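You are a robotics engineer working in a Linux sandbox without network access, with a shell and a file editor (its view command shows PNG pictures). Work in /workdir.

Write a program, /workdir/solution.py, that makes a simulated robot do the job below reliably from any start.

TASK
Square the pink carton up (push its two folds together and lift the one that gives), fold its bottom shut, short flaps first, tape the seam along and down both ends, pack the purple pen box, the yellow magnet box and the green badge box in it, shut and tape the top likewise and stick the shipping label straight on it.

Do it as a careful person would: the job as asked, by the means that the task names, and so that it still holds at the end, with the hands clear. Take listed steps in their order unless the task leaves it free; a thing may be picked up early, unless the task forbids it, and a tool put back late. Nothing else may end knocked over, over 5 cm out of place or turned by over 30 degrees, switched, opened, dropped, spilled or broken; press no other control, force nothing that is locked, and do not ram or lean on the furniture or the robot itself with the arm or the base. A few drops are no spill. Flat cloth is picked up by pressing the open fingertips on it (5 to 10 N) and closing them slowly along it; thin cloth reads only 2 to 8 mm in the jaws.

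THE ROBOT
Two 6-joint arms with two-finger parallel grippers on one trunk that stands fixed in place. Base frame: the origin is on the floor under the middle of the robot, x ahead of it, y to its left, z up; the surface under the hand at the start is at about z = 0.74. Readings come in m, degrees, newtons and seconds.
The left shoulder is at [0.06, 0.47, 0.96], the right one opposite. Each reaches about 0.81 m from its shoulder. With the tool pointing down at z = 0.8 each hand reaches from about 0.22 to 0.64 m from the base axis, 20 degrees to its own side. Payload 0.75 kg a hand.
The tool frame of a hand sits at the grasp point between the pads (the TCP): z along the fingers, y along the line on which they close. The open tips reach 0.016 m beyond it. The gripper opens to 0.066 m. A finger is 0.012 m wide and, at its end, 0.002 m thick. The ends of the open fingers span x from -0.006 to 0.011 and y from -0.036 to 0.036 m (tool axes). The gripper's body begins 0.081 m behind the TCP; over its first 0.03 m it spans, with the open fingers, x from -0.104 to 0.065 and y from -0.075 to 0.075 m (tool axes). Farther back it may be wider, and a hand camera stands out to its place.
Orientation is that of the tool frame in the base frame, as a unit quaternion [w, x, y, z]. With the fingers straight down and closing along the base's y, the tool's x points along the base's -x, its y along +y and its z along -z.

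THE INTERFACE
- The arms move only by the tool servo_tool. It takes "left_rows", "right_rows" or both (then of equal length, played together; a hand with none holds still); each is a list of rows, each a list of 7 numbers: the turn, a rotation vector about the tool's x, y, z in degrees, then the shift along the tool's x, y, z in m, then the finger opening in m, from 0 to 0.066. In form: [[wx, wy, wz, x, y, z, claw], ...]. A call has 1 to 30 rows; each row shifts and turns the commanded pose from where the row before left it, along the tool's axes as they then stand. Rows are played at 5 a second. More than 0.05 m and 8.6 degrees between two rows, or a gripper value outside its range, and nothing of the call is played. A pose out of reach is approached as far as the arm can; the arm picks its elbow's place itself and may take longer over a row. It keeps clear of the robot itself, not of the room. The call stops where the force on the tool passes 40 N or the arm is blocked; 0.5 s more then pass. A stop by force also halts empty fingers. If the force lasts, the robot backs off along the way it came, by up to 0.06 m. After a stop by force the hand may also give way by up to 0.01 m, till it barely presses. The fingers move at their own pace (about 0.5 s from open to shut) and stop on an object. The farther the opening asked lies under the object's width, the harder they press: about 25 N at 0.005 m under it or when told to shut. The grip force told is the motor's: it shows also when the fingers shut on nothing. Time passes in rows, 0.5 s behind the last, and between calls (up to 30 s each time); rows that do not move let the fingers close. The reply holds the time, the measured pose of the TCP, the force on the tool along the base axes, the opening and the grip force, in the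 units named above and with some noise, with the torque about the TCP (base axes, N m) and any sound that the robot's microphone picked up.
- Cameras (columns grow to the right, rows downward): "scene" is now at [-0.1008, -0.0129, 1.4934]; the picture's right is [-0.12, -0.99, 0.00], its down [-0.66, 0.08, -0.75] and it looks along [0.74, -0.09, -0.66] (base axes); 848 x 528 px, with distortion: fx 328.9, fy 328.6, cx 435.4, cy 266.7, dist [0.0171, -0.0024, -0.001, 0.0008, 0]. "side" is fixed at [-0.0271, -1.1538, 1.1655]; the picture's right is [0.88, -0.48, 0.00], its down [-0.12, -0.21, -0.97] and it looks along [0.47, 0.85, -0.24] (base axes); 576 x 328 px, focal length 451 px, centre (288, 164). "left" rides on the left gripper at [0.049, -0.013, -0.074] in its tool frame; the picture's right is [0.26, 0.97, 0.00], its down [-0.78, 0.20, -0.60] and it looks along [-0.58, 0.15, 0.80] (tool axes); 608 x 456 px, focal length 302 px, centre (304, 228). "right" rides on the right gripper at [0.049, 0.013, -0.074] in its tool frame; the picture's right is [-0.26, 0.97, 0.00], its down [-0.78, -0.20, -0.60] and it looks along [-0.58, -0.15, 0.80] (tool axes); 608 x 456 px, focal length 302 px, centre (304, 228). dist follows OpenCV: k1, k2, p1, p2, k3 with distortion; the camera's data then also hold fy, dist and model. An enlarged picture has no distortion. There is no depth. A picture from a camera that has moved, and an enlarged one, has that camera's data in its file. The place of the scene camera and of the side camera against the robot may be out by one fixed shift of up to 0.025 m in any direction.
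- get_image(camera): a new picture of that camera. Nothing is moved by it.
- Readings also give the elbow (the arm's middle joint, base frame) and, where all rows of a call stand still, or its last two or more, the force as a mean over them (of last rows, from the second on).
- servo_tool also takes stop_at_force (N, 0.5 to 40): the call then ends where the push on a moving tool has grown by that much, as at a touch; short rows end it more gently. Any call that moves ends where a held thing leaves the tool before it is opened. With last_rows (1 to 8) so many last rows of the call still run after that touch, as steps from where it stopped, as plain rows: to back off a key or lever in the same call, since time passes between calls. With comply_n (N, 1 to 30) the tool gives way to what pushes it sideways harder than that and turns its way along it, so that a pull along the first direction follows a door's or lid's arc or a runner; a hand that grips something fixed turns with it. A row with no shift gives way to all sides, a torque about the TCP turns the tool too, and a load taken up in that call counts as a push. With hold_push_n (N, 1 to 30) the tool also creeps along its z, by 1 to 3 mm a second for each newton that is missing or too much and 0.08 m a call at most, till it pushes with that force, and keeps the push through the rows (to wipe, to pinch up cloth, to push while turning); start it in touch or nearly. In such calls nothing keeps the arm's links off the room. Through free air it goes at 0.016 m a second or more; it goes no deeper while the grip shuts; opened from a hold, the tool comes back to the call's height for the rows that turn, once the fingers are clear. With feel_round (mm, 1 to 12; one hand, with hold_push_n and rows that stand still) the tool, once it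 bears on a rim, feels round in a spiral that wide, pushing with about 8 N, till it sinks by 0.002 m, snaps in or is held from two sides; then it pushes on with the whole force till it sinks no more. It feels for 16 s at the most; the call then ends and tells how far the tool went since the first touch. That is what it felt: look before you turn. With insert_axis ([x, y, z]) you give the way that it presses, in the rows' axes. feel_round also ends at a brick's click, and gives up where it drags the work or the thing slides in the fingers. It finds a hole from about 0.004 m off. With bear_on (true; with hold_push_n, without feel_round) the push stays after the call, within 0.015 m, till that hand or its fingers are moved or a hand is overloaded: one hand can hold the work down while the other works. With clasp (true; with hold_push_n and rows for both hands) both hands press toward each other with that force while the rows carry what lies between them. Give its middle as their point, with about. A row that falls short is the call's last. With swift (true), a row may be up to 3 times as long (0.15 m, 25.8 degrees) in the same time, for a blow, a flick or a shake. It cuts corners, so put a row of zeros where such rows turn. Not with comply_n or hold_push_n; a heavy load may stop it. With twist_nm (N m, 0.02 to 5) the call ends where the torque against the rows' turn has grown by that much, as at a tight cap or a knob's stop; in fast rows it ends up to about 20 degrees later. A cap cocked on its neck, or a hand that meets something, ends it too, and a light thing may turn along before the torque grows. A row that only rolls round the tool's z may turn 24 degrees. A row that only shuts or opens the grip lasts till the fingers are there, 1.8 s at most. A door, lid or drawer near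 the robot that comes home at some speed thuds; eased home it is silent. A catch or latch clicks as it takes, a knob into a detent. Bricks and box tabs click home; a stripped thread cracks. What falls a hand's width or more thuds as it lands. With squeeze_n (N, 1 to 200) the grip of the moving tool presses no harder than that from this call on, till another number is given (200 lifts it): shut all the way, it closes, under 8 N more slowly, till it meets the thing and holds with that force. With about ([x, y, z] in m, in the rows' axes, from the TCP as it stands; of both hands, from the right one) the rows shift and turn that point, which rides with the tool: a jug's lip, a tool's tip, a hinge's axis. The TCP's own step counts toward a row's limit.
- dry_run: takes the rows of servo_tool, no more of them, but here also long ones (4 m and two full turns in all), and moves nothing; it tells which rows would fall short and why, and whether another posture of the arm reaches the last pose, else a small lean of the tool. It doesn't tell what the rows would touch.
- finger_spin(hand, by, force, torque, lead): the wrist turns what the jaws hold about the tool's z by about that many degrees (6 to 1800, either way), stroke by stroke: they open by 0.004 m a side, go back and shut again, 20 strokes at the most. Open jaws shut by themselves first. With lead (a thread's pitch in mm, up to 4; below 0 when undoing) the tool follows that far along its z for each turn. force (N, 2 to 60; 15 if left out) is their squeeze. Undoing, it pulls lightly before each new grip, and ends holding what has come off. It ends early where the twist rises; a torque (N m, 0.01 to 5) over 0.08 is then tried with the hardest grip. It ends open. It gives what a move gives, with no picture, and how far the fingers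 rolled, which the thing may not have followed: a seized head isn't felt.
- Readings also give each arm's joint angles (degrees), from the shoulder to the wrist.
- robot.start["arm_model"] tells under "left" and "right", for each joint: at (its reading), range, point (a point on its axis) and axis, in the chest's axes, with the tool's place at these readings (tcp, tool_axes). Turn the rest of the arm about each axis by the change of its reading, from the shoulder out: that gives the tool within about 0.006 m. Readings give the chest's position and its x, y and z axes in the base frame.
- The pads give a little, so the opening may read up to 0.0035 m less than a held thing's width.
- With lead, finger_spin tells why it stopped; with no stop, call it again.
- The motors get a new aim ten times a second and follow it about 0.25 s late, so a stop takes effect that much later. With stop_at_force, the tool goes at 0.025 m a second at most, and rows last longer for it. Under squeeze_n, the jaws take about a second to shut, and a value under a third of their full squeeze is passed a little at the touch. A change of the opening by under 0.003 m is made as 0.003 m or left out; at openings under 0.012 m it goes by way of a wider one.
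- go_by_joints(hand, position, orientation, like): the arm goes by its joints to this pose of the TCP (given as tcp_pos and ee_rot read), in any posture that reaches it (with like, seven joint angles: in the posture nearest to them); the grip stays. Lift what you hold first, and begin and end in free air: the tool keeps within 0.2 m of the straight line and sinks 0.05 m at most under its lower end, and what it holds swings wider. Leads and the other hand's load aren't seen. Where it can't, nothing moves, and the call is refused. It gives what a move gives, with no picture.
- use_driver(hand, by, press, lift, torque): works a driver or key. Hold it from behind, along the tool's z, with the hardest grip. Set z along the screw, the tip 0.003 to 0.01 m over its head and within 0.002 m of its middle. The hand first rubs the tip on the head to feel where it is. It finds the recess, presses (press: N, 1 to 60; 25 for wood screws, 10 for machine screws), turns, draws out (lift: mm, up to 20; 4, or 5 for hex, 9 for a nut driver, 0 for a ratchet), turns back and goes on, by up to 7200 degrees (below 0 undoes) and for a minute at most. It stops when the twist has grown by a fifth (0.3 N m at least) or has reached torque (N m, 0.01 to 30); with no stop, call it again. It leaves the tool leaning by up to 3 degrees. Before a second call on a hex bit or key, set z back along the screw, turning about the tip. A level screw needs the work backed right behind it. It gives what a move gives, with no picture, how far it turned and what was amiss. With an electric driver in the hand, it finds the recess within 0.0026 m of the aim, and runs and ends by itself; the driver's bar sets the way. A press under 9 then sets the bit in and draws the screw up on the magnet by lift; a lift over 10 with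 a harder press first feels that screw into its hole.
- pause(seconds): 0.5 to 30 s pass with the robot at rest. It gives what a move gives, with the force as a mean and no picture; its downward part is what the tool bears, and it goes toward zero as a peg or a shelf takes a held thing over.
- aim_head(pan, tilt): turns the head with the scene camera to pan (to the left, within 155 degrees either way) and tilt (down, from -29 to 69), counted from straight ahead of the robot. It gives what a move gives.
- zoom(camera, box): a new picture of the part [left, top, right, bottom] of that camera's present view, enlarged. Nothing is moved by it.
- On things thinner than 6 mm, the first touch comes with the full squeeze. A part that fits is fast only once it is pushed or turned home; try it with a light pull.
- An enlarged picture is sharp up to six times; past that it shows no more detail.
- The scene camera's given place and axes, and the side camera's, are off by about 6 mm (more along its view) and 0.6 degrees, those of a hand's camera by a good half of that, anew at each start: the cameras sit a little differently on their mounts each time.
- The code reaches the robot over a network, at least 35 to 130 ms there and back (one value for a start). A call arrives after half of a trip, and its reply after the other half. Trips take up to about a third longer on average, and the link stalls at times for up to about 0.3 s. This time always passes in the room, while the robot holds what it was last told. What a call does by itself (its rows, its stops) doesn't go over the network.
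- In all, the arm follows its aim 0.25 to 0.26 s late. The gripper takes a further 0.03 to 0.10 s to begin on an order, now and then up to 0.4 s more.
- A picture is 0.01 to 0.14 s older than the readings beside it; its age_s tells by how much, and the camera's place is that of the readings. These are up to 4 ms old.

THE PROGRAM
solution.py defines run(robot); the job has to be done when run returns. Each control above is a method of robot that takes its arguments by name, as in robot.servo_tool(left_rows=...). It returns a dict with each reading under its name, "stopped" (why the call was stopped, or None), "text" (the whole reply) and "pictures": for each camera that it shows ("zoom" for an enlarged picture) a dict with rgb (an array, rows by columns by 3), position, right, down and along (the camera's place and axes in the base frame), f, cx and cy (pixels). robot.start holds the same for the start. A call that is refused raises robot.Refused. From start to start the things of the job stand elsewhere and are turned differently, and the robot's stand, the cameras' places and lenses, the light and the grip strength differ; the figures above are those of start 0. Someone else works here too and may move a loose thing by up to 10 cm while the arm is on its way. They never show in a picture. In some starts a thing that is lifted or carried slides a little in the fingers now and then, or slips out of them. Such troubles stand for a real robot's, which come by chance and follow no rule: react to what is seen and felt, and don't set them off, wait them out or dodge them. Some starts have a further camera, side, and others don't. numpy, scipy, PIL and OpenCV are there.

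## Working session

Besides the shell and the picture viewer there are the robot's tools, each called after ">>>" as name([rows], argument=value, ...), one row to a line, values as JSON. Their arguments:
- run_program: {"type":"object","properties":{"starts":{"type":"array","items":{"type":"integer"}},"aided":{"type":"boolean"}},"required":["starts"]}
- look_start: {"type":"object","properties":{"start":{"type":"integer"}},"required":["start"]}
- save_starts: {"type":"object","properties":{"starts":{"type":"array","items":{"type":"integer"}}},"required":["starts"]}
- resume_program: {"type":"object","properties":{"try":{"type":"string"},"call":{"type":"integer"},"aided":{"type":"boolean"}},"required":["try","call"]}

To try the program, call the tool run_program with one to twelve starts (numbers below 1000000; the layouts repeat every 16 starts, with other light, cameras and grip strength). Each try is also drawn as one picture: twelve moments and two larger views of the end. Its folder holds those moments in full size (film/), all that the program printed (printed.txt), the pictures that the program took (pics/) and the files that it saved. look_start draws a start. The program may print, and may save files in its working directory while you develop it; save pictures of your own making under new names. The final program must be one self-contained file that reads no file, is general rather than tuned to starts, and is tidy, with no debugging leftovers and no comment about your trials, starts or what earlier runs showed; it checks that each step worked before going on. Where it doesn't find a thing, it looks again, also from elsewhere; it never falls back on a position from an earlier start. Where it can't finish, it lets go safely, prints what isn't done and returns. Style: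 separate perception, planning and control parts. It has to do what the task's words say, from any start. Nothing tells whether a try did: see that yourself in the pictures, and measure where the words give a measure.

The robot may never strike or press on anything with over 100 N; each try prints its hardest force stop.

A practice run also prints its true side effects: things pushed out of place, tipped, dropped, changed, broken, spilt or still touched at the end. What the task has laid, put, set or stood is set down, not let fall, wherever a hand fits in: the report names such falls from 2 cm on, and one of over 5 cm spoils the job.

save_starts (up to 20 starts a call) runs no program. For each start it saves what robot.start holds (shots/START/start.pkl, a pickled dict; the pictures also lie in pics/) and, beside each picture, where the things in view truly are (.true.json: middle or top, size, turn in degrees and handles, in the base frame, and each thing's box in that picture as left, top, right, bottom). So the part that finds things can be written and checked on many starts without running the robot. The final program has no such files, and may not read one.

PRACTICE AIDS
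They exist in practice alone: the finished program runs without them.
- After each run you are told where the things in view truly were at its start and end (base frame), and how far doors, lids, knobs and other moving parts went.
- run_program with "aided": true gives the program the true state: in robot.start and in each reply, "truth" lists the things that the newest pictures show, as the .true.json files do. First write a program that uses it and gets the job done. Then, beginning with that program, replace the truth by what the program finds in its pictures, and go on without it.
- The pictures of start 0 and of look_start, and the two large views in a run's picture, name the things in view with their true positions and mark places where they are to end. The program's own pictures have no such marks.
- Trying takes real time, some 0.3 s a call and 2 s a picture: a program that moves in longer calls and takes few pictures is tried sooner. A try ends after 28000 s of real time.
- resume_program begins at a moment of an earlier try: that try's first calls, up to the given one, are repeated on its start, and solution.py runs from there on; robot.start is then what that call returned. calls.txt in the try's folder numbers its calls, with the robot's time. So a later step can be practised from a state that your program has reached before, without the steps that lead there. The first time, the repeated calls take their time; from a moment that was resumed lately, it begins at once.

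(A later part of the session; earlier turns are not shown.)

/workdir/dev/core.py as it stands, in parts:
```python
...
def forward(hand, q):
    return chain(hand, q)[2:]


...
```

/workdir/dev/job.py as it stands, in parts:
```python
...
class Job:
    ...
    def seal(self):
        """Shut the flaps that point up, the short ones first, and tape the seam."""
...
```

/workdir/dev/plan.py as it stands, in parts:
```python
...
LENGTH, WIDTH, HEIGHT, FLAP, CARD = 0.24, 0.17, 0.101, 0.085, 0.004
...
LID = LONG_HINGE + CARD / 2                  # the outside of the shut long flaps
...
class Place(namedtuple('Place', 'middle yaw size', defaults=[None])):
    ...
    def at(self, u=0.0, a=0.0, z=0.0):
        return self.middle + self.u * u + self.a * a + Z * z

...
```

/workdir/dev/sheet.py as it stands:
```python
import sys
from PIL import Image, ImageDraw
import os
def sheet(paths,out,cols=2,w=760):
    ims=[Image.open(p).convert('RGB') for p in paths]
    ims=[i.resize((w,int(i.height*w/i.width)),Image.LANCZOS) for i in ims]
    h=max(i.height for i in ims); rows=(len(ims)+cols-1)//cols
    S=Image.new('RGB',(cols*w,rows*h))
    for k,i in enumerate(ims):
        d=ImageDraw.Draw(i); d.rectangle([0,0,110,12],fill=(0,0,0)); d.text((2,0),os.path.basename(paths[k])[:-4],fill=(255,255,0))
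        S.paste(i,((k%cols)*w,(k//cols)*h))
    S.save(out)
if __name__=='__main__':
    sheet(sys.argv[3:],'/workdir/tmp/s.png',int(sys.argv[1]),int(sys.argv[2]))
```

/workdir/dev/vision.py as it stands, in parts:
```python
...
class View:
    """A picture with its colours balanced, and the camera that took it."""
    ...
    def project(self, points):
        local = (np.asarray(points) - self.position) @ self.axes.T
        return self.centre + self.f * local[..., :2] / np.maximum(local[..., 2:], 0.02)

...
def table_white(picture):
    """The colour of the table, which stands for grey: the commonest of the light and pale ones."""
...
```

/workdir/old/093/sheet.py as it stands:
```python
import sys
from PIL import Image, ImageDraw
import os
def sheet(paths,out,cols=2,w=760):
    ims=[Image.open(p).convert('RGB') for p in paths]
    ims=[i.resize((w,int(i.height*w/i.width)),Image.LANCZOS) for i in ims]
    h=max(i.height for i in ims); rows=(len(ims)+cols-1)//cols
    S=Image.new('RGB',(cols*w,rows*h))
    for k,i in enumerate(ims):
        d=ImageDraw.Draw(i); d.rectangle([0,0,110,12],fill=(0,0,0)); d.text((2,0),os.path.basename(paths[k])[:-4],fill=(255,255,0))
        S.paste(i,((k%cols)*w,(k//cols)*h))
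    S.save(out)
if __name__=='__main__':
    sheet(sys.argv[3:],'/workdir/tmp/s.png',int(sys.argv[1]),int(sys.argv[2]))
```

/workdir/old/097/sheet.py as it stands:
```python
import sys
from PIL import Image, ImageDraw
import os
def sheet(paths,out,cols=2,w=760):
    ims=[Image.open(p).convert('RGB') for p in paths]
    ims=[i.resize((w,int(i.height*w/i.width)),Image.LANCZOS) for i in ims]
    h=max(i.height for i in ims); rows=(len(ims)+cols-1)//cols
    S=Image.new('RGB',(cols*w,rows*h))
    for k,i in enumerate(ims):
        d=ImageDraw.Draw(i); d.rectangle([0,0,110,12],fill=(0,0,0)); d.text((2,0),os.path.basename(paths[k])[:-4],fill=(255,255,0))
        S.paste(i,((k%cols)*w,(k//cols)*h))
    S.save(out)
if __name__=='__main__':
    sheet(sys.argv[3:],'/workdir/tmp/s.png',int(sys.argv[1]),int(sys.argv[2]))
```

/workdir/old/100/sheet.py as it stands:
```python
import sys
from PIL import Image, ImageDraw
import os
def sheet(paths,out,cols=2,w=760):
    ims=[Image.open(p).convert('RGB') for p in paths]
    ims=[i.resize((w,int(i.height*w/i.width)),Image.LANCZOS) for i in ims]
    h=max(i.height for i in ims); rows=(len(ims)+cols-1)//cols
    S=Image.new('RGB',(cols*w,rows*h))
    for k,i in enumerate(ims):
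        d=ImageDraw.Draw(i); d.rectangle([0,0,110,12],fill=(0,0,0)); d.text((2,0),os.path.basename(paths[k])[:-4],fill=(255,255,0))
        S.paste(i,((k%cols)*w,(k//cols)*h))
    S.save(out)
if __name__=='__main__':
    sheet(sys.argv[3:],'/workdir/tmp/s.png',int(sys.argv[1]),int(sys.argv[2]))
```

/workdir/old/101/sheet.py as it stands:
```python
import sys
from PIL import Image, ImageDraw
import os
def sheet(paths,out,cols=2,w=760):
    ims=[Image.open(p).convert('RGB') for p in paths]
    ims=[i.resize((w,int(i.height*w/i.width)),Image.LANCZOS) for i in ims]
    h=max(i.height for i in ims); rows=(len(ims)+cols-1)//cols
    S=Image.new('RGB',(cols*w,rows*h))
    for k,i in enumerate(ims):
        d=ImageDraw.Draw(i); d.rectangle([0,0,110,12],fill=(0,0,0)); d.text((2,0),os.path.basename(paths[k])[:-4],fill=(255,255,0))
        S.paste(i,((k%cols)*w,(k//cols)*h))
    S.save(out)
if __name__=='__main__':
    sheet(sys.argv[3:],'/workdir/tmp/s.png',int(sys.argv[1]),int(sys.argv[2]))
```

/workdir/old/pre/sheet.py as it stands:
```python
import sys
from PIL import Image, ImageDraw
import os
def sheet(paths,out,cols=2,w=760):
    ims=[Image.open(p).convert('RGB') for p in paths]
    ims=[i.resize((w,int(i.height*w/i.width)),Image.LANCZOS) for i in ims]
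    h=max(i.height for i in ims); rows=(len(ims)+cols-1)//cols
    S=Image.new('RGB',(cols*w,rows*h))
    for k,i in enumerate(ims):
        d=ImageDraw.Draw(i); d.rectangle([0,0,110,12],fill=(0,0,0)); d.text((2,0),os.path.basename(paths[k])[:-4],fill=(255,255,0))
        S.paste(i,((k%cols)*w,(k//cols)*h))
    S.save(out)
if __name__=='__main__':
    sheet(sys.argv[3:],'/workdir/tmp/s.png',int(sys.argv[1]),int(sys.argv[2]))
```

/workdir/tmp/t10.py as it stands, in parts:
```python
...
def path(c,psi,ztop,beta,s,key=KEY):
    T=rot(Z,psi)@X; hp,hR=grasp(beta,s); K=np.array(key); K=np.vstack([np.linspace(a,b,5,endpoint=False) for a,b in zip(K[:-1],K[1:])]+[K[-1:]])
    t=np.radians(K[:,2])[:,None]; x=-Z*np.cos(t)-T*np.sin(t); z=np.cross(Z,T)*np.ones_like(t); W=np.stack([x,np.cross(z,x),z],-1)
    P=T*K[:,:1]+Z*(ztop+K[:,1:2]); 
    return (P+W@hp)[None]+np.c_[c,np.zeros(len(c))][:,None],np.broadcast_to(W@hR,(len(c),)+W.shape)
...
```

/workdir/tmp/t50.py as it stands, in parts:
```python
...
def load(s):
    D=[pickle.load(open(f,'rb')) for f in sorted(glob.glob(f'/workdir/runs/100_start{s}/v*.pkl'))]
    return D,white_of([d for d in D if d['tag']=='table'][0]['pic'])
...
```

```bash
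cd /workdir; cat dev/run.py dev/go.sh dev/log.sh dev/lab.py dev/gunx.py; ls runs | tail -8
```

```text
"""Development runner: logs, marks for resuming, truth beside the program's own findings."""
import contextlib, pickle, time, traceback, types
import job, vision, core, cart, gunx, geo
from job import *
np.set_printoptions(precision=3,suppress=True,linewidth=220,legacy='1.25')
mm=lambda v:np.round(np.asarray(v)*1000).astype(int)
S=types.SimpleNamespace(n=0,t=0,tr={},seen={},j=None,more='',names=[],pic=0)
_call=core.Arms.call
def call(s,name,**kw):
    robot=s.robot; box={}
    class Spy:
        Refused=robot.Refused
        def __getattr__(_,n):
            def f(**k):
                S.n+=1; box['r']=r=getattr(robot,n)(**k); return r
            return f
    s.robot=Spy()
    try: return _call(s,name,**kw)
    finally:
        s.robot=robot; r=box.get('r')
        if r is not None:
            S.t=r.get('t',S.t)
            if 'truth' in r: S.tr={t['name']:t for t in r['truth']}; S.seen.update(S.tr)
            if r.get('stopped'): print('   STOP call',S.n,str(r['stopped'])[:150])
            odd=[l[:160] for l in r['text'].split('\n') if name in('servo_tool','go_by_joints','pause') and not l.startswith(('left_','right_','chest','head','t:','left joints','right joints','stops so far','stopped'))]
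            if odd: print('   NOTE',' '.join(odd).replace('heard: ',''))
            if (name=='zoom' or kw.get('camera') in HANDS) and S.j is not None and hasattr(S.j.eyes,'white') and S.j.eyes.correction.any():
                pickle.dump(dict(pic=list(r['pictures'].values())[0],truth=S.tr,white=S.j.eyes.white,cam=S.j.eyes.correction,arms={h:(a.p,a.R,a.q,a.gap) for h,a in s.arm.items()}),open(f'v{S.n:03d}.pkl','wb'))
        else: print('   REFUSED',name)
core.Arms.call=call
def truth_line(tag):
    try:
        c,R,th=cart.pose(S.tr)
        print('     true',tag,mm(c),'hd %.0f'%heading(R[:,0]),'e',np.round(R[:,2],2),'th %.0f'%th,' '.join(''.join(w[0] for w in n.split()[2:4])+':%.0f'%t['now'] for n,t in sorted(S.tr.items()) if n.endswith('flap') and abs(t['now'])>2))
    except Exception as e: pass
_carton=Eyes.carton
def carton(s,guess,flaps):
    print('   call',S.n+1,end=''); out=_carton(s,guess,flaps); truth_line(''); return out
Eyes.carton=carton
def show(tag,hands):
    for h in hands:
        a=S.j.hands[h]; print(f'   {tag:14s}{h[0].upper()}',mm(a.tip),'miss',mm(a.miss),'F',np.round(a.force).astype(int),'gap %.1f'%(a.gap*1000),'call',S.n)
def mark(name):
    S.names.append(name); name+=str(S.names.count(name)) if S.names.count(name)>1 else ''
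    j=S.j; robot=j.hands.robot; j.hands.robot=None
    pickle.dump(dict(job=j,n=S.n,names=S.names,seen=S.seen),open(name+'.pkl','wb')); j.hands.robot=robot; print('MARK',name,'call',S.n,'t %.0f'%S.t)
class B:
    tr=property(lambda s:S.tr); pos=lambda s,h:S.j.hands[h].p; ori=lambda s,h:S.j.hands[h].R
def see(tag,*a):
    j=S.j
    if tag=='mark': return mark(a[0])
    if tag=='setback':
        j.eyes.view(*j.eyes.WHOLE) if hasattr(j.eyes,'white') else 0; return truth_line('setback call %d'%S.n)
    if tag=='pressed':
        l,r=j.hands['left'],j.hands['right']; return print('   pressed',a[1],'d',mm(np.linalg.norm(l.tip-r.tip)))
    if tag=='gun rolled':
        g,st=a; r=g.arm; c=j.carton; Bm=np.array([c.u,c.a,Z])
        print('   roll',str(st).replace(' ',''),'miss',mm(Bm@r.miss),'track',mm(Bm@(g.track.middle-c.middle)),'F',np.round(Bm@r.force).astype(int),'gap %.0f'%(r.gap*1000),'call',S.n,end=' ')
        if 'gun' in S.more:
            j.eyes.view(r.tip+Z*0.05,0.17)
            try:
                cc,R,th=cart.pose(S.tr); P,tl,ro=gunx.truegun(B(),-c.u); print('true',mm(Bm@(P-cc-Z*LID)),'tilt %.0f roll %.0f'%(tl,ro),'mv',mm(Bm@(cc-c.middle))[:2],end='')
            except Exception as e: pass
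        return print()
    show(tag,a)
    if 'peek' in S.more: j.eyes.view(j.hands[a[0]].tip,0.2); truth_line(tag)
job.see=see
ALL='survey clear_table stand_up seal turn_over purple yellow green seal2 stick_label'.split()
def go(robot,stages,state=None,more=''):
    S.more=more
    with open('log.txt','w',buffering=1) as f, contextlib.redirect_stdout(f): go2(robot,stages,state)
    L=open('log.txt').read().split('\n'); print('\n'.join([l[:130] for l in L if any(w in l for w in ('Setback','TROUBLE','CRASH','thud','WARN'))][-7:]+[l for l in L if 'MARK' in l][-1:]))
def go2(robot,stages,state):
    S.tr={t['name']:t for t in robot.start.get('truth',[])}; S.seen=dict(S.tr); S.n=0; S.names=[]
    if state:
        d=pickle.load(open(state,'rb')); S.j=j=d['job']; j.hands.robot=robot; getattr(j,'gun',j).__dict__.setdefault('taken',False); S.n,S.names,S.seen=d['n'],d['names'],d['seen']
    else: S.j=j=Job(robot)
    steps=dict(zip(ALL,(s for _,s in j.steps())))
    if isinstance(stages,str):
        out=[]
        for w in stages.split():
            if '..' in w: a,z=w.split('..'); out+=ALL[ALL.index(a) if a else 0:ALL.index(z)+1 if z else None]
            else: out.append(w)
        stages=out
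    for st in stages:
        name=st if isinstance(st,str) else st.__name__
        try: (steps.get(st) or getattr(j,st))() if isinstance(st,str) else st(j)
        except Trouble as e: print('TROUBLE',name,e); j.withdraw(); return
        except Exception as e: print('CRASH',repr(e),[(f.name,f.lineno) for f in traceback.extract_tb(e.__traceback__)][-3:]); return
        mark(name.rstrip('2'))
#!/bin/bash
# usage: go.sh "stage stage from..to" [RUN_startS/mark] [gun|peek]   -> writes solution.py
cd /workdir; dev/snap.sh
S=None; [ -n "$2" ] && S="'/workdir/runs/$2.pkl'"
cat > solution.py <<F
import sys; sys.path.insert(0,'/workdir/dev')
from run import go
def run(robot): go(robot,'$1',$S,'$3')
F
#!/bin/bash
# usage: log.sh RUN_startS [from-regex] [to-regex] ; GV=exclude regex
f=/workdir/runs/${1:-$(ls -t /workdir/runs | head -1)}/log.txt
if [ -n "$2" ]; then sed -n "/$2/,/${3:-zzzz}/p" $f; else cat $f; fi | grep -v "${GV:-room}" | sed "s/NOTE \['heard: //; s/'\]//" | cut -c1-${W:-140}
from core import *
import pickle, json
import cart, gunx, geo
np.set_printoptions(precision=3,suppress=True,linewidth=200)
mm=lambda v:np.round(np.asarray(v)*1000).astype(int)
class Lab(Arms):
    def __init__(s,robot,state=None):
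        super().__init__(robot); s.n=0; s.mem={}; s.pics={}; s.tr={t['name']:t for t in robot.start.get('truth',[])}; s.seen=dict(s.tr); s.t=0
        if state:
            d=pickle.load(open(state,'rb')); s.n,s.mem=d['n'],d['mem']
            if 'arm' in d: s.arm=d['arm']
            else:
                for h in HANDS:
                    s[h].aim=d['cmd'][h]; s[h].grip=d['grip'][h]; s[h].way=Way(*d['cmd'][h],d['grip'][h],np.zeros(3))
    def mark(s,name):
        pickle.dump(dict(arm=s.arm,n=s.n,mem=s.mem),open(name+'.pkl','wb')); print('MARK',name,'call',s.n,'t',s.t)
    def call(s,name,**kw):
        k=len(s.sounds); r=super().call(name,**kw); s.n+=1; s.t=r.get('t',s.t)
        if 'truth' in r: s.tr={t['name']:t for t in r['truth']}; s.seen.update(s.tr)
        if r.get('stopped'): print('   STOP',r['stopped'][:150])
        odd=[l[:160] for l in r['text'].split('\n') if name in('servo_tool','go_by_joints') and not l.startswith(('left_','right_','chest','head','t:','left joints','right joints','stops so far','stopped'))]
        if odd: print('   NOTE',odd)
        return r
    def pos(s,h): return s[h].p
    def ori(s,h): return s[h].R
    def show(s,tag='',hands=HANDS):
        for h in hands:
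            a=s[h]; print(f'{tag:9s}{h[0].upper()}',mm(a.p),'err',mm(a.p-a.way.p),'dq',np.round(a.q-a.joints,1),'F',np.round(a.force).astype(int),'gap %.0f'%(a.gap*1000),'q',np.round(a.q).astype(int))
    def image(s,cam):
        p=s.call('get_image',camera=cam)['pictures'][cam]; s.pics[cam]=p; return p
    def zoom(s,cam,P,half):
        if cam not in s.pics: s.pics[cam]=s.robot.start['pictures'][cam] if cam in s.robot.start.get('pictures',{}) else s.image(cam)
        p=s.pics[cam]; d=np.array(P)-p['position']; k=p['f']/(d@p['along'])
        u,v=p['cx']+k*d@p['right'], p['cy']+k*d@p['down']
        H,W=p['rgb'].shape[:2]; hh=min(half*k,H/2-1); w=hh*W/H
        u=np.clip(u,w,W-w); v=np.clip(v,hh,H-hh)
        return s.call('zoom',camera=cam,box=[int(u-w),int(v-hh),int(u+w),int(v+hh)])['pictures']['zoom']
    def look(s,*a,**k): return cart.look(s,*a,**k)
from bot import *
from geo import *
def gunname(b): return [n for n in b.tr if 'gun' in n][0]
def inhand(b):
    t=b.tr[gunname(b)]; R=b.ori('right'); p=b.pos('right')
    c=R.T@(t['centre']-p); h=R.T@(t['handles'][0]-p)
    d=c-h; x=unit(d+Y*0.0175); y=unit(-Y+x*x[1]); G=np.column_stack([x,y,np.cross(x,y)])
    return h+G@[0.235,-0.033,0],G
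def truegun(b,T):
    """roller, tilt; assumes the gun's plane is upright"""
    t=b.tr[gunname(b)]; c=np.array(t['centre']); h=np.array(t['handles'][0]); d=c-h
    tilt=np.degrees(np.arctan2(-d@T,-d[2])-np.arctan2(0.0175,0.0935))
    x=unit(d)*1.0; z=unit(np.cross(np.cross(d,np.cross(Z,T)),d)); x=rot(z,-np.degrees(np.arctan2(0.0175,0.0935)))@x; y=np.cross(z,x)
    return h+x*0.235-y*0.033,tilt,np.degrees(np.arcsin(z[2]))
def handfor(gp,gR,P,T,tilt):
    """hand pose with roller at P, travel T, handle leaning forward by tilt"""
    x=-Z*np.cos(np.radians(tilt))-T*np.sin(np.radians(tilt)); z=np.cross(Z,T); W=np.column_stack([x,np.cross(z,x),z])
    R=W@gR.T; return P-R@gp,R
def roller(b,gp): return b.pos('right')+b.ori('right')@gp
def grasp(beta,xg=-0.2,depth=0.004):
    b=np.radians(beta); z=np.array([np.cos(b),0,-np.sin(b)]); x=np.array([np.sin(b),0,np.cos(b)])
    return np.array([xg,0.033,0])+z*depth,frame(z,x=x)
099_start14
099_start3
100_start20
100_start23
100_start26
100_start28
101_start32
103_start32
```

```bash
cd /workdir; ls runs/103_start32 | head -100 | tr '\n' ' '; ls runs/103_start32/pics | tail -60 | tr '\n' ' '; grep -n "MARK\|far leg\|  tape " runs/103_start32/log.txt
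```

```text
calls.txt film film.png green.pkl log.txt long2.pkl long3.pkl long4.pkl long5.pkl pics printed.txt purple.pkl seal.pkl short2.pkl solution.py tape.pkl turn_over.pkl v208.pkl v210.pkl v218.pkl v219.pkl v221.pkl v224.pkl v226.pkl v228.pkl v230.pkl v232.pkl v234.pkl v237.pkl v239.pkl v241.pkl v243.pkl v246.pkl v248.pkl v250.pkl v252.pkl v255.pkl v257.pkl v259.pkl v261.pkl v263.pkl v275.pkl v276.pkl v277.pkl v281.pkl v283.pkl v284.pkl v285.pkl v300.pkl v301.pkl v314.pkl v315.pkl v316.pkl v322.pkl v331.pkl v332.pkl v333.pkl v334.pkl v340.pkl v349.pkl v350.pkl v351.pkl v352.pkl v358.pkl v367.pkl v368.pkl v369.pkl v370.pkl v382.pkl v392.pkl v393.pkl v405.pkl v412.pkl v416.pkl v422.pkl v423.pkl v425.pkl v433.pkl v434.pkl v436.pkl v439.pkl v441.pkl v443.pkl v445.pkl v446.pkl v448.pkl v451.pkl v453.pkl v455.pkl v457.pkl v459.pkl v461.pkl v463.pkl v466.pkl v468.pkl v480.pkl v481.pkl v482.pkl v486.pkl v494.pkl 742_zoom.json 742_zoom.png 743_zoom.json 743_zoom.png 745_zoom.json 745_zoom.png 748_zoom.json 748_zoom.png 750_zoom.json 750_zoom.png 752_zoom.json 752_zoom.png 754_zoom.json 754_zoom.png 755_zoom.json 755_zoom.png 757_zoom.json 757_zoom.png 760_zoom.json 760_zoom.png 762_zoom.json 762_zoom.png 764_zoom.json 764_zoom.png 765_zoom.json 765_zoom.png 767_scene.json 767_scene.png 768_zoom.json 768_zoom.png 770_scene.json 770_scene.png 771_zoom.json 771_zoom.png 772_left.json 772_left.png 773_right.json 773_right.png 786_scene.json 786_scene.png 787_zoom.json 787_zoom.png 790_zoom.json 790_zoom.png 791_zoom.json 791_zoom.png 794_zoom.json 794_zoom.png 795_zoom.json 795_zoom.png 798_zoom.json 798_zoom.png 799_zoom.json 799_zoom.png 802_zoom.json 802_zoom.png 803_zoom.json 803_zoom.png 806_zoom.json 806_zoom.png 43:MARK tape call 274 t 454
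47:   tape 1.0 0.06
48:   far leg 0.074
49:MARK seal call 282 t 461
64:MARK turn_over call 314 t 527
72:MARK purple call 332 t 555
80:MARK yellow call 350 t 582
88:MARK green call 368 t 609
102:MARK short2 call 392 t 681
109:MARK work2 call 405 t 706
121:MARK long2 call 422 t 752
163:   tape 1.0 0.08
164:   far leg 0.014
176:MARK long3 call 504 t 903
213:   tape 1.0 0.08
214:   far leg 0.014
226:MARK long4 call 587 t 1046
264:   tape 1.0 0.08
265:   far leg 0.014
277:MARK long5 call 671 t 1188
```

View /workdir/runs/103_start32/pics/541_right.png

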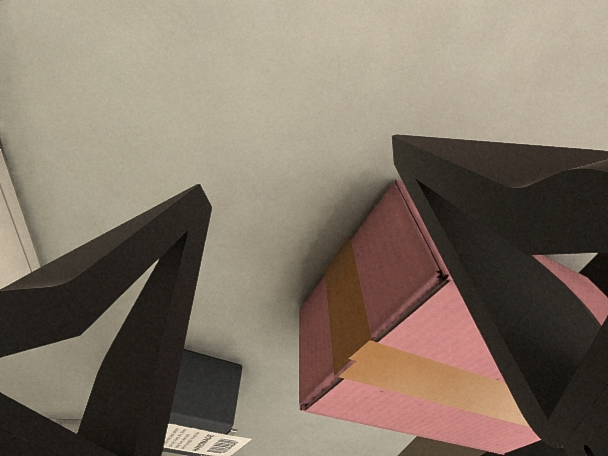

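```bash
cd /workdir; cat > tmp/t70.py <<'E'
import sys; sys.path.insert(0,'/workdir/dev')
import pickle,glob
from job import *
np.set_printoptions(precision=2,suppress=True,linewidth=200)
import run
j=pickle.load(open('runs/103_start32/long3.pkl','rb'))['job']
for n in (281,486):
    d=pickle.load(open(f'runs/103_start32/v{n}.pkl','rb'))
    pic=d['pic']; p,R,q,g=d['arms']['right']; arm=j.hands['right']
    p0,R0=forward('right',q-arm.offset)
    placed={k:R@R0.T@pic[k] for k in('right','down','along')}
    v=View({**pic,**placed,'position':p+R@R0.T@(pic['position']-p0)},table_white(pic))
    c=j.carton if n>400 else pickle.load(open('runs/103_start32/seal.pkl','rb'))['job'].carton
    hsv=cv2.cvtColor(v.rgb,cv2.COLOR_RGB2HSV)
    im=pic['rgb'].copy()
    for down in np.arange(0.006,0.09,0.01):
        px=v.project([c.at(LENGTH/2+CARD,a,LID-down) for a in (-0.05,-0.015,0,0.015,0.05)])
        print(n,round(down,3),[tuple(np.round(hsv[int(y),int(x)],2).tolist()) for x,y in px])
        for x,y in px: cv2.circle(im,(int(x),int(y)),1,(0,255,0),-1)
    cv2.imwrite(f'tmp/a{n}.png',im[...,::-1])
E
python3 tmp/t70.py; python3 dev/sheet.py 2 700 tmp/a281.png tmp/a486.png
```

```text
281 0.006 [(0.38999998569488525, 0.20999999344348907, 0.46000000834465027), (25.899999618530273, 0.4099999964237213, 0.9900000095367432), (26.81999969482422, 0.4300000071525574, 0.9900000095367432), (27.25, 0.38999998569488525, 1.0099999904632568), (345.3500061035156, 0.25, 0.9700000286102295)]
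281 0.016 [(354.9200134277344, 0.3400000035762787, 0.6399999856948853), (28.010000228881836, 0.6499999761581421, 0.5699999928474426), (28.530000686645508, 0.6399999856948853, 0.5699999928474426), (29.049999237060547, 0.7099999785423279, 0.5400000214576721), (352.8299865722656, 0.33000001311302185, 0.6100000143051147)]
281 0.026 [(357.6600036621094, 0.3400000035762787, 0.699999988079071), (27.700000762939453, 0.6499999761581421, 0.5699999928474426), (29.15999984741211, 0.6499999761581421, 0.5600000023841858), (28.59000015258789, 0.6399999856948853, 0.5600000023841858), (357.7200012207031, 0.36000001430511475, 0.6499999761581421)]
281 0.036 [(359.9200134277344, 0.3400000035762787, 0.6800000071525574), (28.049999237060547, 0.6499999761581421, 0.5699999928474426), (28.65999984741211, 0.6499999761581421, 0.5600000023841858), (27.81999969482422, 0.6499999761581421, 0.5600000023841858), (356.239990234375, 0.36000001430511475, 0.6499999761581421)]
281 0.046 [(355.0899963378906, 0.3499999940395355, 0.699999988079071), (28.899999618530273, 0.6299999952316284, 0.5699999928474426), (28.010000228881836, 0.6299999952316284, 0.5699999928474426), (26.790000915527344, 0.6299999952316284, 0.5600000023841858), (359.6300048828125, 0.36000001430511475, 0.6600000262260437)]
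281 0.056 [(357.82000732421875, 0.3499999940395355, 0.699999988079071), (27.8799991607666, 0.6499999761581421, 0.5600000023841858), (28.479999542236328, 0.6299999952316284, 0.5600000023841858), (27.1299991607666, 0.6299999952316284, 0.5600000023841858), (358.7099914550781, 0.36000001430511475, 0.6700000166893005)]
281 0.066 [(356.8999938964844, 0.3499999940395355, 0.6899999976158142), (28.780000686645508, 0.6700000166893005, 0.550000011920929), (27.850000381469727, 0.6499999761581421, 0.5600000023841858), (28.459999084472656, 0.6100000143051147, 0.5600000023841858), (357.7200012207031, 0.36000001430511475, 0.6600000262260437)]
281 0.076 [(357.239990234375, 0.3499999940395355, 0.6899999976158142), (358.989990234375, 0.3499999940395355, 0.6700000166893005), (3.059999942779541, 0.36000001430511475, 0.6700000166893005), (5.260000228881836, 0.4000000059604645, 0.6399999856948853), (355.7799987792969, 0.3499999940395355, 0.6600000262260437)]
281 0.086 [(355.9800109863281, 0.3499999940395355, 0.6800000071525574), (356.80999755859375, 0.3499999940395355, 0.6499999761581421), (356.2200012207031, 0.36000001430511475, 0.6600000262260437), (357.0199890136719, 0.3400000035762787, 0.6800000071525574), (355.510009765625, 0.3499999940395355, 0.6600000262260437)]
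486 0.006 [(344.9599914550781, 0.28999999165534973, 1.1200000047683716), (25.940000534057617, 0.4699999988079071, 1.0), (23.790000915527344, 0.41999998688697815, 0.9900000095367432), (353.8999938964844, 0.28999999165534973, 0.5199999809265137), (349.489990234375, 0.33000001311302185, 0.550000011920929)]
486 0.016 [(347.54998779296875, 0.3100000023841858, 0.7099999785423279), (26.729999542236328, 0.6000000238418579, 0.5199999809265137), (27.530000686645508, 0.5799999833106995, 0.5199999809265137), (25.15999984741211, 0.5699999928474426, 0.5099999904632568), (355.6700134277344, 0.36000001430511475, 0.6000000238418579)]
486 0.026 [(356.5199890136719, 0.3499999940395355, 0.6200000047683716), (27.389999389648438, 0.5899999737739563, 0.5299999713897705), (26.920000076293945, 0.5799999833106995, 0.5199999809265137), (25.1299991607666, 0.550000011920929, 0.5199999809265137), (358.2099914550781, 0.3400000035762787, 0.6200000047683716)]
486 0.036 [(357.82000732421875, 0.36000001430511475, 0.6000000238418579), (27.010000228881836, 0.5799999833106995, 0.5199999809265137), (26.229999542236328, 0.5799999833106995, 0.5199999809265137), (25.690000534057617, 0.5799999833106995, 0.5099999904632568), (355.69000244140625, 0.3700000047683716, 0.6000000238418579)]
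486 0.046 [(355.9200134277344, 0.36000001430511475, 0.6000000238418579), (27.25, 0.6000000238418579, 0.5099999904632568), (26.68000030517578, 0.5600000023841858, 0.5199999809265137), (27.18000030517578, 0.5799999833106995, 0.5099999904632568), (358.94000244140625, 0.36000001430511475, 0.5899999737739563)]
486 0.056 [(357.8699951171875, 0.36000001430511475, 0.5899999737739563), (26.81999969482422, 0.6000000238418579, 0.5), (27.81999969482422, 0.5799999833106995, 0.5099999904632568), (24.559999465942383, 0.5699999928474426, 0.5199999809265137), (357.0299987792969, 0.3499999940395355, 0.5899999737739563)]
486 0.066 [(357.6199951171875, 0.36000001430511475, 0.6000000238418579), (28.0, 0.5899999737739563, 0.5099999904632568), (26.06999969482422, 0.5600000023841858, 0.5199999809265137), (26.40999984741211, 0.5799999833106995, 0.5099999904632568), (359.0400085449219, 0.36000001430511475, 0.5799999833106995)]
486 0.076 [(356.1300048828125, 0.3499999940395355, 0.6000000238418579), (27.829999923706055, 0.6200000047683716, 0.5), (27.09000015258789, 0.6000000238418579, 0.5), (25.940000534057617, 0.6000000238418579, 0.49000000953674316), (357.760009765625, 0.3499999940395355, 0.5699999928474426)]
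486 0.086 [(355.1199951171875, 0.36000001430511475, 0.5799999833106995), (27.219999313354492, 0.5899999737739563, 0.49000000953674316), (26.5, 0.5899999737739563, 0.47999998927116394), (25.690000534057617, 0.6100000143051147, 0.46000000834465027), (358.0199890136719, 0.36000001430511475, 0.5299999713897705)]
```

View /workdir/tmp/s.png

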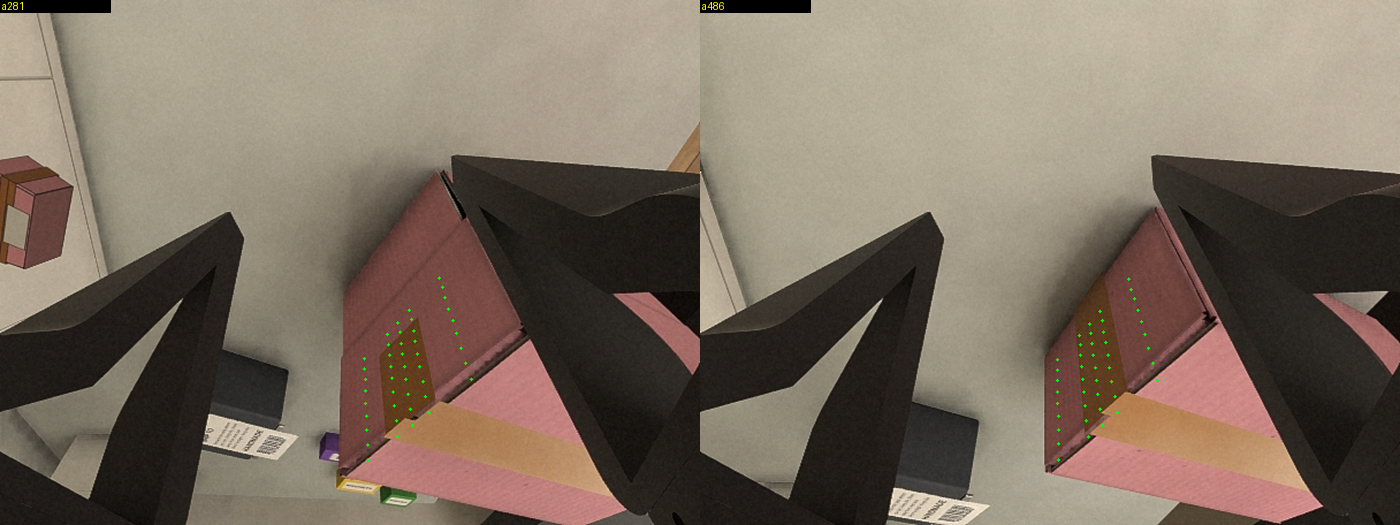

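```bash
cd /workdir; sed -n 1,48p runs/103_start32/log.txt | cut -c1-170; echo ...; sed -n 121,166p runs/103_start32/log.txt | cut -c1-170
```

```text
   gun misfit [0.17, 0.34]
   gun misfit [0.18, 0.34]
   gun gripped   R [ 427 -536  747] miss [-2 -1 -2] F [-1  0  1] gap 22.3 call 214
   roll (0.162,-0.047,-15) miss [-1  4  5] track [0 0 0] F [-3 -2 -5] gap 22 call 217 true [151  19 -43] tilt -16 roll -5 mv [14  0]
   held 0.0 3.9 0.31
   roll (0.162,-0.047,-15) miss [-2  5  2] track [0 0 0] F [-3 -1 -4] gap 22 call 220 true [149   7 -47] tilt -16 roll -1 mv [14  0]
   NOTE rip, rip
   roll (0.136,-0.022,-14,-3.7,-1.5) miss [-1  3 -1] track [0 0 0] F [ 4  0 -7] gap 23 call 223 true [137   5 -34] tilt -14 roll -1 mv [6 0]
   roll (0.136,-0.003,-13,-3.7,-1.5) miss [-3  4 -2] track [0 0 0] F [ 5  0 -7] gap 23 call 225 true [135   5 -15] tilt -13 roll -1 mv [6 0]
   roll (0.136,0.012,-10,-2.5,-1.5) miss [-11   6   4] track [0 0 0] F [ 6  2 -4] gap 23 call 227 true [133   8   2] tilt -9 roll -1 mv [6 0]
   NOTE rip
   roll (0.106,0.012,15,-0.5,6) miss [1 0 5] track [0 0 0] F [1 2 6] gap 22 call 229 true [105   4  11] tilt 16 roll -2 mv [13  2]
   bear ('right',) -6
   bear ('right',) 0
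   held 1.0 1.4 0.21
   NOTE rip, rip
   roll (0.04,0.012,25,0,6) miss [ 6 -4  0] track [0 0 5] F [2 2 4] gap 22 call 233 true [42 -8 11] tilt 25 roll 1 mv [13  2]
   bear ('right',) 0
   held 1.0 0.4 0.24
   NOTE rip, rip
   roll (-0.03,0.012,38,0,6) miss [ 5 -3  2] track [0 0 5] F [2 2 3] gap 22 call 238 true [-30  -7  10] tilt 37 roll 1 mv [13  2]
   bear ('right',) -2
   bear ('right',) 1
   held 2.0 1.4 0.44
   NOTE rip, rip, rip
   roll (-0.09,0.012,54,0,6) miss [ 7 -2  3] track [0 0 8] F [2 0 3] gap 22 call 242 true [-87  -7  11] tilt 53 roll 1 mv [13  2]
   bear ('right',) -3
   bear ('right',) 1
   NOTE rip
   roll (-0.11,0.012,55,0,6) miss [ 5 -4 -1] track [ 0  0 11] F [ 3 -2  2] gap 22 call 245 true [-108   -7   10] tilt 54 roll 1 mv [13  2]
   roll (-0.122,0.012,55,0,6) miss [ 4 -4 -2] track [ 0  0 11] F [ 2 -2  1] gap 22 call 247 true [-121   -7   11] tilt 54 roll 1 mv [13  2]
   roll (-0.134,0.012,55,0,6) miss [ -2 -10 -17] track [ 0  0 11] F [ 3 -1 -5] gap 22 call 249 true [-148  -10  -14] tilt 48 roll 1 mv [13  2]
   roll (-0.137,-0.032,56) miss [-1  2  4] track [-7  0 11] F [-1  0 -3] gap 22 call 251 true [-137   -2  -18] tilt 59 roll 0 mv [13  2]
   NOTE rip
   roll (-0.136,-0.032,56,3,1) miss [ 0 -1 -1] track [-7  0 11] F [-4  0 -2] gap 22 call 254 true [-136   -4  -25] tilt 58 roll 0 mv [13  2]
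   NOTE rip
   roll (-0.136,-0.061,58,4.2,1.5) miss [ 8 -3 -1] track [-7  0 11] F [-5  0 -2] gap 23 call 256 true [-136   -8  -64] tilt 56 roll 1 mv [13  2]
   roll (-0.136,-0.059,48,3) miss [ 9 -2  2] track [-7  0 11] F [-4  3 -6] gap 24 call 258 true [-137   -9  -60] tilt 47 roll 1 mv [13  2]
   roll (-0.136,-0.059,43,3) miss [10 -2  1] track [-7  0 11] F [-4  2 -6] gap 24 call 260 true [-136   -7  -60] tilt 43 roll 1 mv [13  2]
   NOTE snap
   roll (-0.136,-0.059,38,3) miss [ 9 -1  1] track [-7  0 11] F [-4  2 -4] gap 24 call 262 true [-139   -7  -60] tilt 37 roll 1 mv [13  2]
   gun laid      R [ 426 -534  748] miss [-4  0 -1] F [2 1 0] gap 21.7 call 271
MARK tape call 274 t 454
   gun misfit [0.17, 0.33]
   call 276   carton [0.027] [ 390. -113.] [-21.  88. 101.  94.  85.  83.]
     true  [ 401 -116  876] hd -21 e [0. 0. 1.] th 88 bb:90 fb:90 lb:91 rb:96
   tape 1.0 0.06
   far leg 0.074
...
MARK long2 call 422 t 752
   gun misfit [0.18, 0.34]
   gun misfit [0.18, 0.34]
   gun gripped   R [ 439 -531  748] miss [ 0 -2 -1] F [1 0 3] gap 22.3 call 429
   roll (0.162,-0.047,-15) miss [-2  6  3] track [0 0 0] F [-3 -4 -3] gap 22 call 432 true [153  13 -38] tilt -16 roll -3 mv [12  0]
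   held -1.0 0.9 0.26
   roll (0.162,-0.047,-15) miss [-3  6  0] track [0 0 0] F [-1 -1 -4] gap 22 call 435 true [152   9 -41] tilt -16 roll -1 mv [12  0]
   NOTE rip, snap, rip, snap, rip
   roll (0.136,-0.022,-14,-3.7,-1.5) miss [-4  1 -5] track [0 0 0] F [ 6  0 -7] gap 24 call 438 true [136   9 -29] tilt -12 roll -3 mv [12  0]
   NOTE rip
   roll (0.136,-0.003,-13,-3.7,-1.5) miss [-5  2 -1] track [0 0 0] F [ 9  3 -6] gap 24 call 440 true [136  11  -7] tilt -11 roll -3 mv [12  0]
   roll (0.136,0.012,-10,-2.5,-1.5) miss [-12   6   0] track [0 0 0] F [ 4  2 -5] gap 23 call 442 true [129  16   9] tilt -9 roll -3 mv [12  0]
   NOTE rip
   roll (0.106,0.012,15,-0.5,6) miss [1 0 1] track [0 0 0] F [2 1 2] gap 22 call 444 true [100   9  11] tilt 14 roll -3 mv [12  0]
   bear ('right',) -1
   held 1.0 2.9 0.23
   NOTE rip, rip
   roll (0.04,0.012,25,0,6) miss [ 4 -3  1] track [0 0 0] F [1 1 2] gap 22 call 447 true [39 -3 10] tilt 24 roll 0 mv [12  0]
   bear ('right',) -1
   held 1.0 0.4 0.29
   NOTE rip, rip
   roll (-0.03,0.012,38,0,6) miss [ 7 -1  3] track [0 0 0] F [2 3 2] gap 22 call 452 true [-30  -5  10] tilt 37 roll 1 mv [12  0]
   bear ('right',) -3
   bear ('right',) 0
   held 1.0 2.1 0.43
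   NOTE rip, rip, rip
   roll (-0.09,0.012,54,0,6) miss [ 4 -3  2] track [0 0 3] F [ 2 -1  4] gap 22 call 456 true [-90 -10  11] tilt 53 roll 1 mv [12  0]
   bear ('right',) -2
   NOTE rip
   roll (-0.11,0.012,55,0,6) miss [4 0 2] track [0 0 3] F [ 3 -1  2] gap 22 call 458 true [-112   -7   11] tilt 53 roll 1 mv [12  0]
   roll (-0.122,0.012,55,0,6) miss [-3 -2 -7] track [0 0 3] F [ 1  0 -4] gap 22 call 460 true [-138   -7   -8] tilt 49 roll 1 mv [12  0]
   NOTE rip
   roll (-0.137,-0.032,56) miss [-9  5  2] track [5 0 3] F [-2 -2 -2] gap 22 call 462 true [-137    1  -26] tilt 56 roll 0 mv [12  0]
   NOTE rip
   roll (-0.136,-0.032,56,3,1) miss [-2  3  1] track [5 0 3] F [-4 -1 -2] gap 23 call 465 true [-137   -2  -36] tilt 53 roll 0 mv [12  0]
   NOTE rip, snap, rip
   roll (-0.136,-0.061,58,4.2,1.5) miss [ 6 -1 -1] track [5 0 3] F [-4 -1 -2] gap 24 call 467 true [-137   -8  -76] tilt 52 roll 1 mv [12  0]
   NOTE snap
   gun laid      R [ 427 -535  748] miss [-3  0 -1] F [1 1 4] gap 21.7 call 476
   gun misfit [0.18, 0.34]
   call 481   carton [0.042] [ 397. -101.] [-19.  90.  93.  92.  85.  86.]
     true  [ 411 -105  792] hd 161 e [ 0.01  0.   -1.  ] th 90 ft:90 lt:96
   tape 1.0 0.08
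   far leg 0.014
   first flap    L [315 -49 850] miss [-4 -5  5] F [ 1  0 13] gap 13.9 call 493
   first flap    R [ 365 -126  847] miss [-4 -4 -1] F [-10 -10  20] gap 38.7 call 493
```

```bash
cd /workdir; grep -n "gun gripped\|gun laid\|Setback\|TROUBLE\|thud\|STOP" runs/103_start32/log.txt | cut -c1-170; cat tmp/t61.py; tail -30 runs/103_start32/printed.txt | cut -c1-300
```

```text
3:   gun gripped   R [ 427 -536  747] miss [-2 -1 -2] F [-1  0  1] gap 22.3 call 214
42:   gun laid      R [ 426 -534  748] miss [-4  0 -1] F [2 1 0] gap 21.7 call 271
124:   gun gripped   R [ 439 -531  748] miss [ 0 -2 -1] F [1 0 3] gap 22.3 call 429
159:   gun laid      R [ 427 -535  748] miss [-3  0 -1] F [1 1 4] gap 21.7 call 476
179:   gun gripped   R [ 437 -532  748] miss [ 0 -1 -1] F [ 0 -1  2] gap 22.3 call 511
207:   gun laid      R [ 431 -537  748] miss [ 1 -2 -1] F [3 0 2] gap 21.7 call 554
208:Setback: the tape gun in the hand is not to be seen
229:   gun gripped   R [ 439 -532  749] miss [-1 -1  0] F [0 0 4] gap 22.6 call 594
258:   gun laid      R [ 430 -535  749] miss [ 0 -1  0] F [ 3  0 -2] gap 21.7 call 638
259:Setback: the tape gun in the hand is not to be seen
280:   gun gripped   R [ 440 -531  748] miss [ 0 -1 -1] F [ 0 -1  4] gap 22.3 call 678
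308:   gun laid      R [ 433 -533  756] miss [3 2 7] F [-1  3 13] gap 21.7 call 721
309:Setback: the tape gun in the hand is not to be seen
312:Setback: the tape gun is out of its place
315:Setback: the tape gun is out of its place
318:Setback: the tape gun is out of its place
321:Setback: the tape gun is out of its place
324:TROUBLE seal2 the tape gun cannot be put back
import sys,glob,pickle; sys.path.insert(0,'/workdir/dev')
from vision import *
np.set_printoptions(precision=1,suppress=True,linewidth=200)
run=sys.argv[1]
for f in sorted(glob.glob(f'/workdir/runs/{run}/v*.pkl')):
    d=pickle.load(open(f,'rb')); p,R,q,gap=d['arms']['right']
    g=[t for n,t in d['truth'].items() if 'gun' in n]
    if not g or not .015<gap<.03: continue
    t=g[0]; c=np.array(t['centre']); h=np.array(t['handles'][0])
    cl,hl=R.T@(c-p),R.T@(h-p); dd=cl-hl
    print(f[-8:-4],'handle in tool',hl*1000,'centre',cl*1000,'inplane %.1f'%(np.degrees(np.arctan2(dd[1],dd[0]))+np.degrees(np.arctan2(.0175,.0935))),'pivot %.1f'%np.degrees(np.arctan2(dd[2],dd[0])),'tool y',R[:,1]*10)
/workdir/dev/cart.py:17: UserWarning: Optimal rotation is not uniquely or poorly defined for the given sets of vectors.
  R=Rot.align_vectors(B-B.mean(0),A-A.mean(0))[0].as_matrix(); c=B.mean(0)-R@A.mean(0)
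Setback: the tape gun in the hand is not to be seen
Setback: the tape gun in the hand is not to be seen
Setback: the tape gun is out of its place
Setback: the tape gun is out of its place
Setback: the tape gun is out of its place
Setback: the tape gun is out of its place
TROUBLE seal2 the tape gun cannot be put back
MARK long5 call 671 t 1188
```

```bash
cd /workdir; sed -n 277,312p runs/103_start32/log.txt | cut -c1-150; python3 tmp/t61.py 103_start32 | tail -32 | cut -c1-120
```

```text
MARK long5 call 671 t 1188
   gun misfit [0.18, 0.34]
   gun misfit [0.18, 0.35]
   gun gripped   R [ 440 -531  748] miss [ 0 -1 -1] F [ 0 -1  4] gap 22.3 call 678
   roll (0.162,-0.047,-15) miss [0 4 5] track [0 0 0] F [-3 -3 -2] gap 22 call 681 true [153  10 -35] tilt -17 roll -2 mv [12  1]
   held -1.0 0.9 0.21
   roll (0.162,-0.047,-15) miss [-1  5  2] track [0 0 0] F [-3 -1 -5] gap 22 call 684 true [154   7 -38] tilt -16 roll -1 mv [12  1]
   NOTE rip, rip
   roll (0.136,-0.022,-14,-3.7,-1.5) miss [-3  1 -4] track [0 0 0] F [ 9  3 -6] gap 24 call 687 true [136   9 -26] tilt -12 roll -3 mv [12  1]
   NOTE rip
   roll (0.136,-0.003,-13,-3.7,-1.5) miss [-4  5 -4] track [0 0 0] F [ 7  2 -6] gap 24 call 689 true [135  12  -7] tilt -12 roll -3 mv [12  1]
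   roll (0.136,0.012,-10,-2.5,-1.5) miss [-18  10  -1] track [0 0 0] F [ 3  3 -5] gap 22 call 691 true [97 24 18] tilt -17 roll -4 mv [12  0]
   NOTE rip
   roll (0.106,0.012,15,-0.5,6) miss [-1 -1  0] track [0 0 0] F [3 2 2] gap 22 call 693 true [100  12  12] tilt 14 roll -4 mv [12  0]
   bear ('right',) 0
   held 1.0 4.3 0.37
   NOTE rip, rip
   roll (0.04,0.012,25,0,6) miss [ 3 -1  1] track [0 0 0] F [3 3 2] gap 22 call 696 true [40 -3 11] tilt 25 roll 0 mv [12  0]
   bear ('right',) -1
   held 1.0 0.2 0.51
   NOTE rip, rip
   roll (-0.03,0.012,38,0,6) miss [ 4 -3  2] track [0 0 0] F [2 3 3] gap 22 call 701 true [-33  -5  11] tilt 37 roll 1 mv [11  1]
   bear ('right',) -2
   bear ('right',) -1
   held 1.0 1.7 0.82
   held 1.0 1.9 0.8
   held 1.0 1.3 0.85
   held 1.0 3.3 0.78
   held 0.0 0.0 1.09
   held 0.0 0.0 1.0
   NOTE snap
   gun laid      R [ 433 -533  756] miss [3 2 7] F [-1  3 13] gap 21.7 call 721
Setback: the tape gun in the hand is not to be seen
     true setback call 727 [392 -89 792] hd 180 e [ 0.  0. -1.] th 90 ft:90
   gun misfit [0.18, 0.34]
Setback: the tape gun is out of its place
v601 handle in tool [-33.3  -9.3  -4.4] centre [ 60.1 -22.9  -2.2] inplane 2.3 pivot 1.4 tool y [-9.2  3.   2.4]
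v604 handle in tool [-31.2  -3.5  -5.2] centre [ 59.3 -32.3  -1.6] inplane -7.1 pivot 2.3 tool y [-9.   3.   3.2]
v606 handle in tool [-30.8  -4.3  -5.9] centre [ 59.6 -33.4  -2.3] inplane -7.2 pivot 2.3 tool y [-9.   3.   3.2]
v608 handle in tool [-29.3  -9.1  -5.7] centre [ 65.3 -22.8  -2.2] inplane 2.4 pivot 2.1 tool y [-9.3  2.9  2.5]
v610 handle in tool [-23.8  -9.8  -6.1] centre [ 70.3 -23.9  -3.7] inplane 2.1 pivot 1.4 tool y [-9.1  3.1 -2.9]
v612 handle in tool [-23.6  -9.4  -5.6] centre [ 69.9 -22.7  -3.4] inplane 2.5 pivot 1.3 tool y [-9.1  3.1 -2.8]
v614 handle in tool [-21.7 -10.1  -5.5] centre [ 72.6 -22.8  -3.3] inplane 2.9 pivot 1.3 tool y [-8.5  3.  -4.4]
v617 handle in tool [-20.6  -9.5  -5.7] centre [ 72.9 -22.7  -3.6] inplane 2.5 pivot 1.3 tool y [-8.5  3.  -4.4]
v619 handle in tool [-19.   -7.2  -5.9] centre [ 74.6 -21.8  -3.8] inplane 1.7 pivot 1.3 tool y [-7.5  2.6 -6.1]
v621 handle in tool [-19.1  -7.   -5. ] centre [ 74.9 -22.1  -3.9] inplane 1.5 pivot 0.6 tool y [-7.5  2.5 -6.1]
v622 handle in tool [-19.1  -7.   -5. ] centre [ 74.9 -22.1  -3.9] inplane 1.5 pivot 0.6 tool y [-7.5  2.5 -6.1]
v625 handle in tool [-20.2  -7.7  -5. ] centre [ 74.6 -22.4  -3.8] inplane 1.8 pivot 0.7 tool y [-7.5  2.5 -6.1]
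v628 handle in tool [-19.9  -7.3  -4.9] centre [ 74.9 -22.   -3.6] inplane 1.8 pivot 0.7 tool y [-7.5  2.5 -6.1]
v629 handle in tool [-19.9  -7.3  -4.9] centre [ 74.9 -22.   -3.6] inplane 1.8 pivot 0.7 tool y [-7.5  2.5 -6.1]
v630 handle in tool [-19.9  -7.3  -4.9] centre [ 74.9 -22.   -3.6] inplane 1.8 pivot 0.7 tool y [-7.5  2.5 -6.1]
v682 handle in tool [-39.6  -9.7  -3.3] centre [ 54.2 -21.7  -3.7] inplane 3.3 pivot -0.3 tool y [-9.2  3.1  2.3]
v683 handle in tool [-39.6  -9.7  -3.3] centre [ 54.2 -21.7  -3.7] inplane 3.3 pivot -0.3 tool y [-9.2  3.1  2.3]
v685 handle in tool [-40.4 -10.   -3.3] centre [ 54.2 -22.6  -4. ] inplane 3.0 pivot -0.5 tool y [-9.2  3.   2.3]
v688 handle in tool [-38.9  -3.1  -5.8] centre [ 51.5 -32.6  -2.9] inplane -7.5 pivot 1.8 tool y [-8.9  3.   3.4]
v690 handle in tool [-38.7  -2.7  -5.1] centre [ 51.9 -31.8  -2.9] inplane -7.2 pivot 1.5 tool y [-9.   3.   3.2]
v692 handle in tool [-35.5  -9.2  -7.4] centre [ 58.1 -23.4  -2. ] inplane 2.0 pivot 3.3 tool y [-9.3  2.8  2.5]
v694 handle in tool [-30.7  -9.3  -6.5] centre [ 63.2 -23.3  -1.2] inplane 2.1 pivot 3.3 tool y [-9.1  3.1 -2.8]
v695 handle in tool [-30.7  -9.3  -6.5] centre [ 63.2 -23.3  -1.2] inplane 2.1 pivot 3.3 tool y [-9.1  3.1 -2.8]
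v697 handle in tool [-27.9  -9.3  -7.1] centre [ 66.3 -24.2  -2.2] inplane 1.6 pivot 3.0 tool y [-8.5  2.8 -4.4]
v700 handle in tool [-28.3  -8.3  -7. ] centre [ 65.8 -23.2  -2. ] inplane 1.6 pivot 3.1 tool y [-8.5  2.9 -4.4]
v702 handle in tool [-27.2  -7.1  -6.7] centre [ 67.  -23.3  -2.2] inplane 0.9 pivot 2.7 tool y [-7.5  2.5 -6.1]
v704 handle in tool [-26.   -7.2  -6.9] centre [ 67.5 -22.2  -1.7] inplane 1.5 pivot 3.2 tool y [-7.5  2.5 -6.1]
v705 handle in tool [-26.2  -7.   -6. ] centre [ 67.5 -22.2  -1.7] inplane 1.4 pivot 2.6 tool y [-7.5  2.5 -6.1]
v708 handle in tool [-25.9  -7.7  -6. ] centre [ 67.8 -22.7  -1.9] inplane 1.5 pivot 2.5 tool y [-7.5  2.5 -6.1]
v711 handle in tool [-26.2  -7.2  -7.3] centre [ 67.8 -22.7  -1.9] inplane 1.2 pivot 3.3 tool y [-7.5  2.5 -6.1]
v712 handle in tool [-26.2  -7.2  -7.3] centre [ 67.8 -22.7  -1.9] inplane 1.2 pivot 3.3 tool y [-7.5  2.5 -6.1]
v713 handle in tool [-26.2  -7.2  -7.3] centre [ 67.8 -22.7  -1.9] inplane 1.2 pivot 3.3 tool y [-7.5  2.5 -6.1]
```

```bash
cd /workdir; ls runs/103_start32/film; python3 - <<'E'
import pickle,cv2
for n in (727,):
    pass
import glob
for f in ('v713','v727','v728'):
    try:
        d=pickle.load(open(f'/workdir/runs/103_start32/{f}.pkl','rb')); cv2.imwrite(f'/workdir/tmp/{f}.png',d['pic']['rgb'][...,::-1]); print(f,[(n,t.get('centre'),t.get('turn')) for n,t in d['truth'].items() if 'gun' in n])
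    except Exception as e: print(e)
E
python3 dev/sheet.py 2 700 tmp/v727.png tmp/v728.png
```

```text
00_0s.png
01_48s.png
02_95s.png
03_148s.png
04_230s.png
05_390s.png
06_641s.png
07_793s.png
08_958s.png
09_1101s.png
10_1194s.png
11_1290s.png
v713 [('teal tape gun', [0.342, -0.07, 1.0], None)]
v727 [('teal tape gun', [0.561, -0.503, 0.769], None)]
[Errno 2] No such file or directory: '/workdir/runs/103_start32/v728.pkl'Traceback (most recent call last):
  File "/workdir/dev/sheet.py", line 14, in <module>
    sheet(sys.argv[3:],'/workdir/tmp/s.png',int(sys.argv[1]),int(sys.argv[2]))
    ~~~~~^^^^^^^^^^^^^^^^^^^^^^^^^^^^^^^^^^^^^^^^^^^^^^^^^^^^^^^^^^^^^^^^^^^^^
  File "/workdir/dev/sheet.py", line 5, in sheet
    ims=[Image.open(p).convert('RGB') for p in paths]
         ~~~~~~~~~~^^^
    fp = builtins.open(filename, "rb")
FileNotFoundError: [Errno 2] No such file or directory: 'tmp/v728.png'
```

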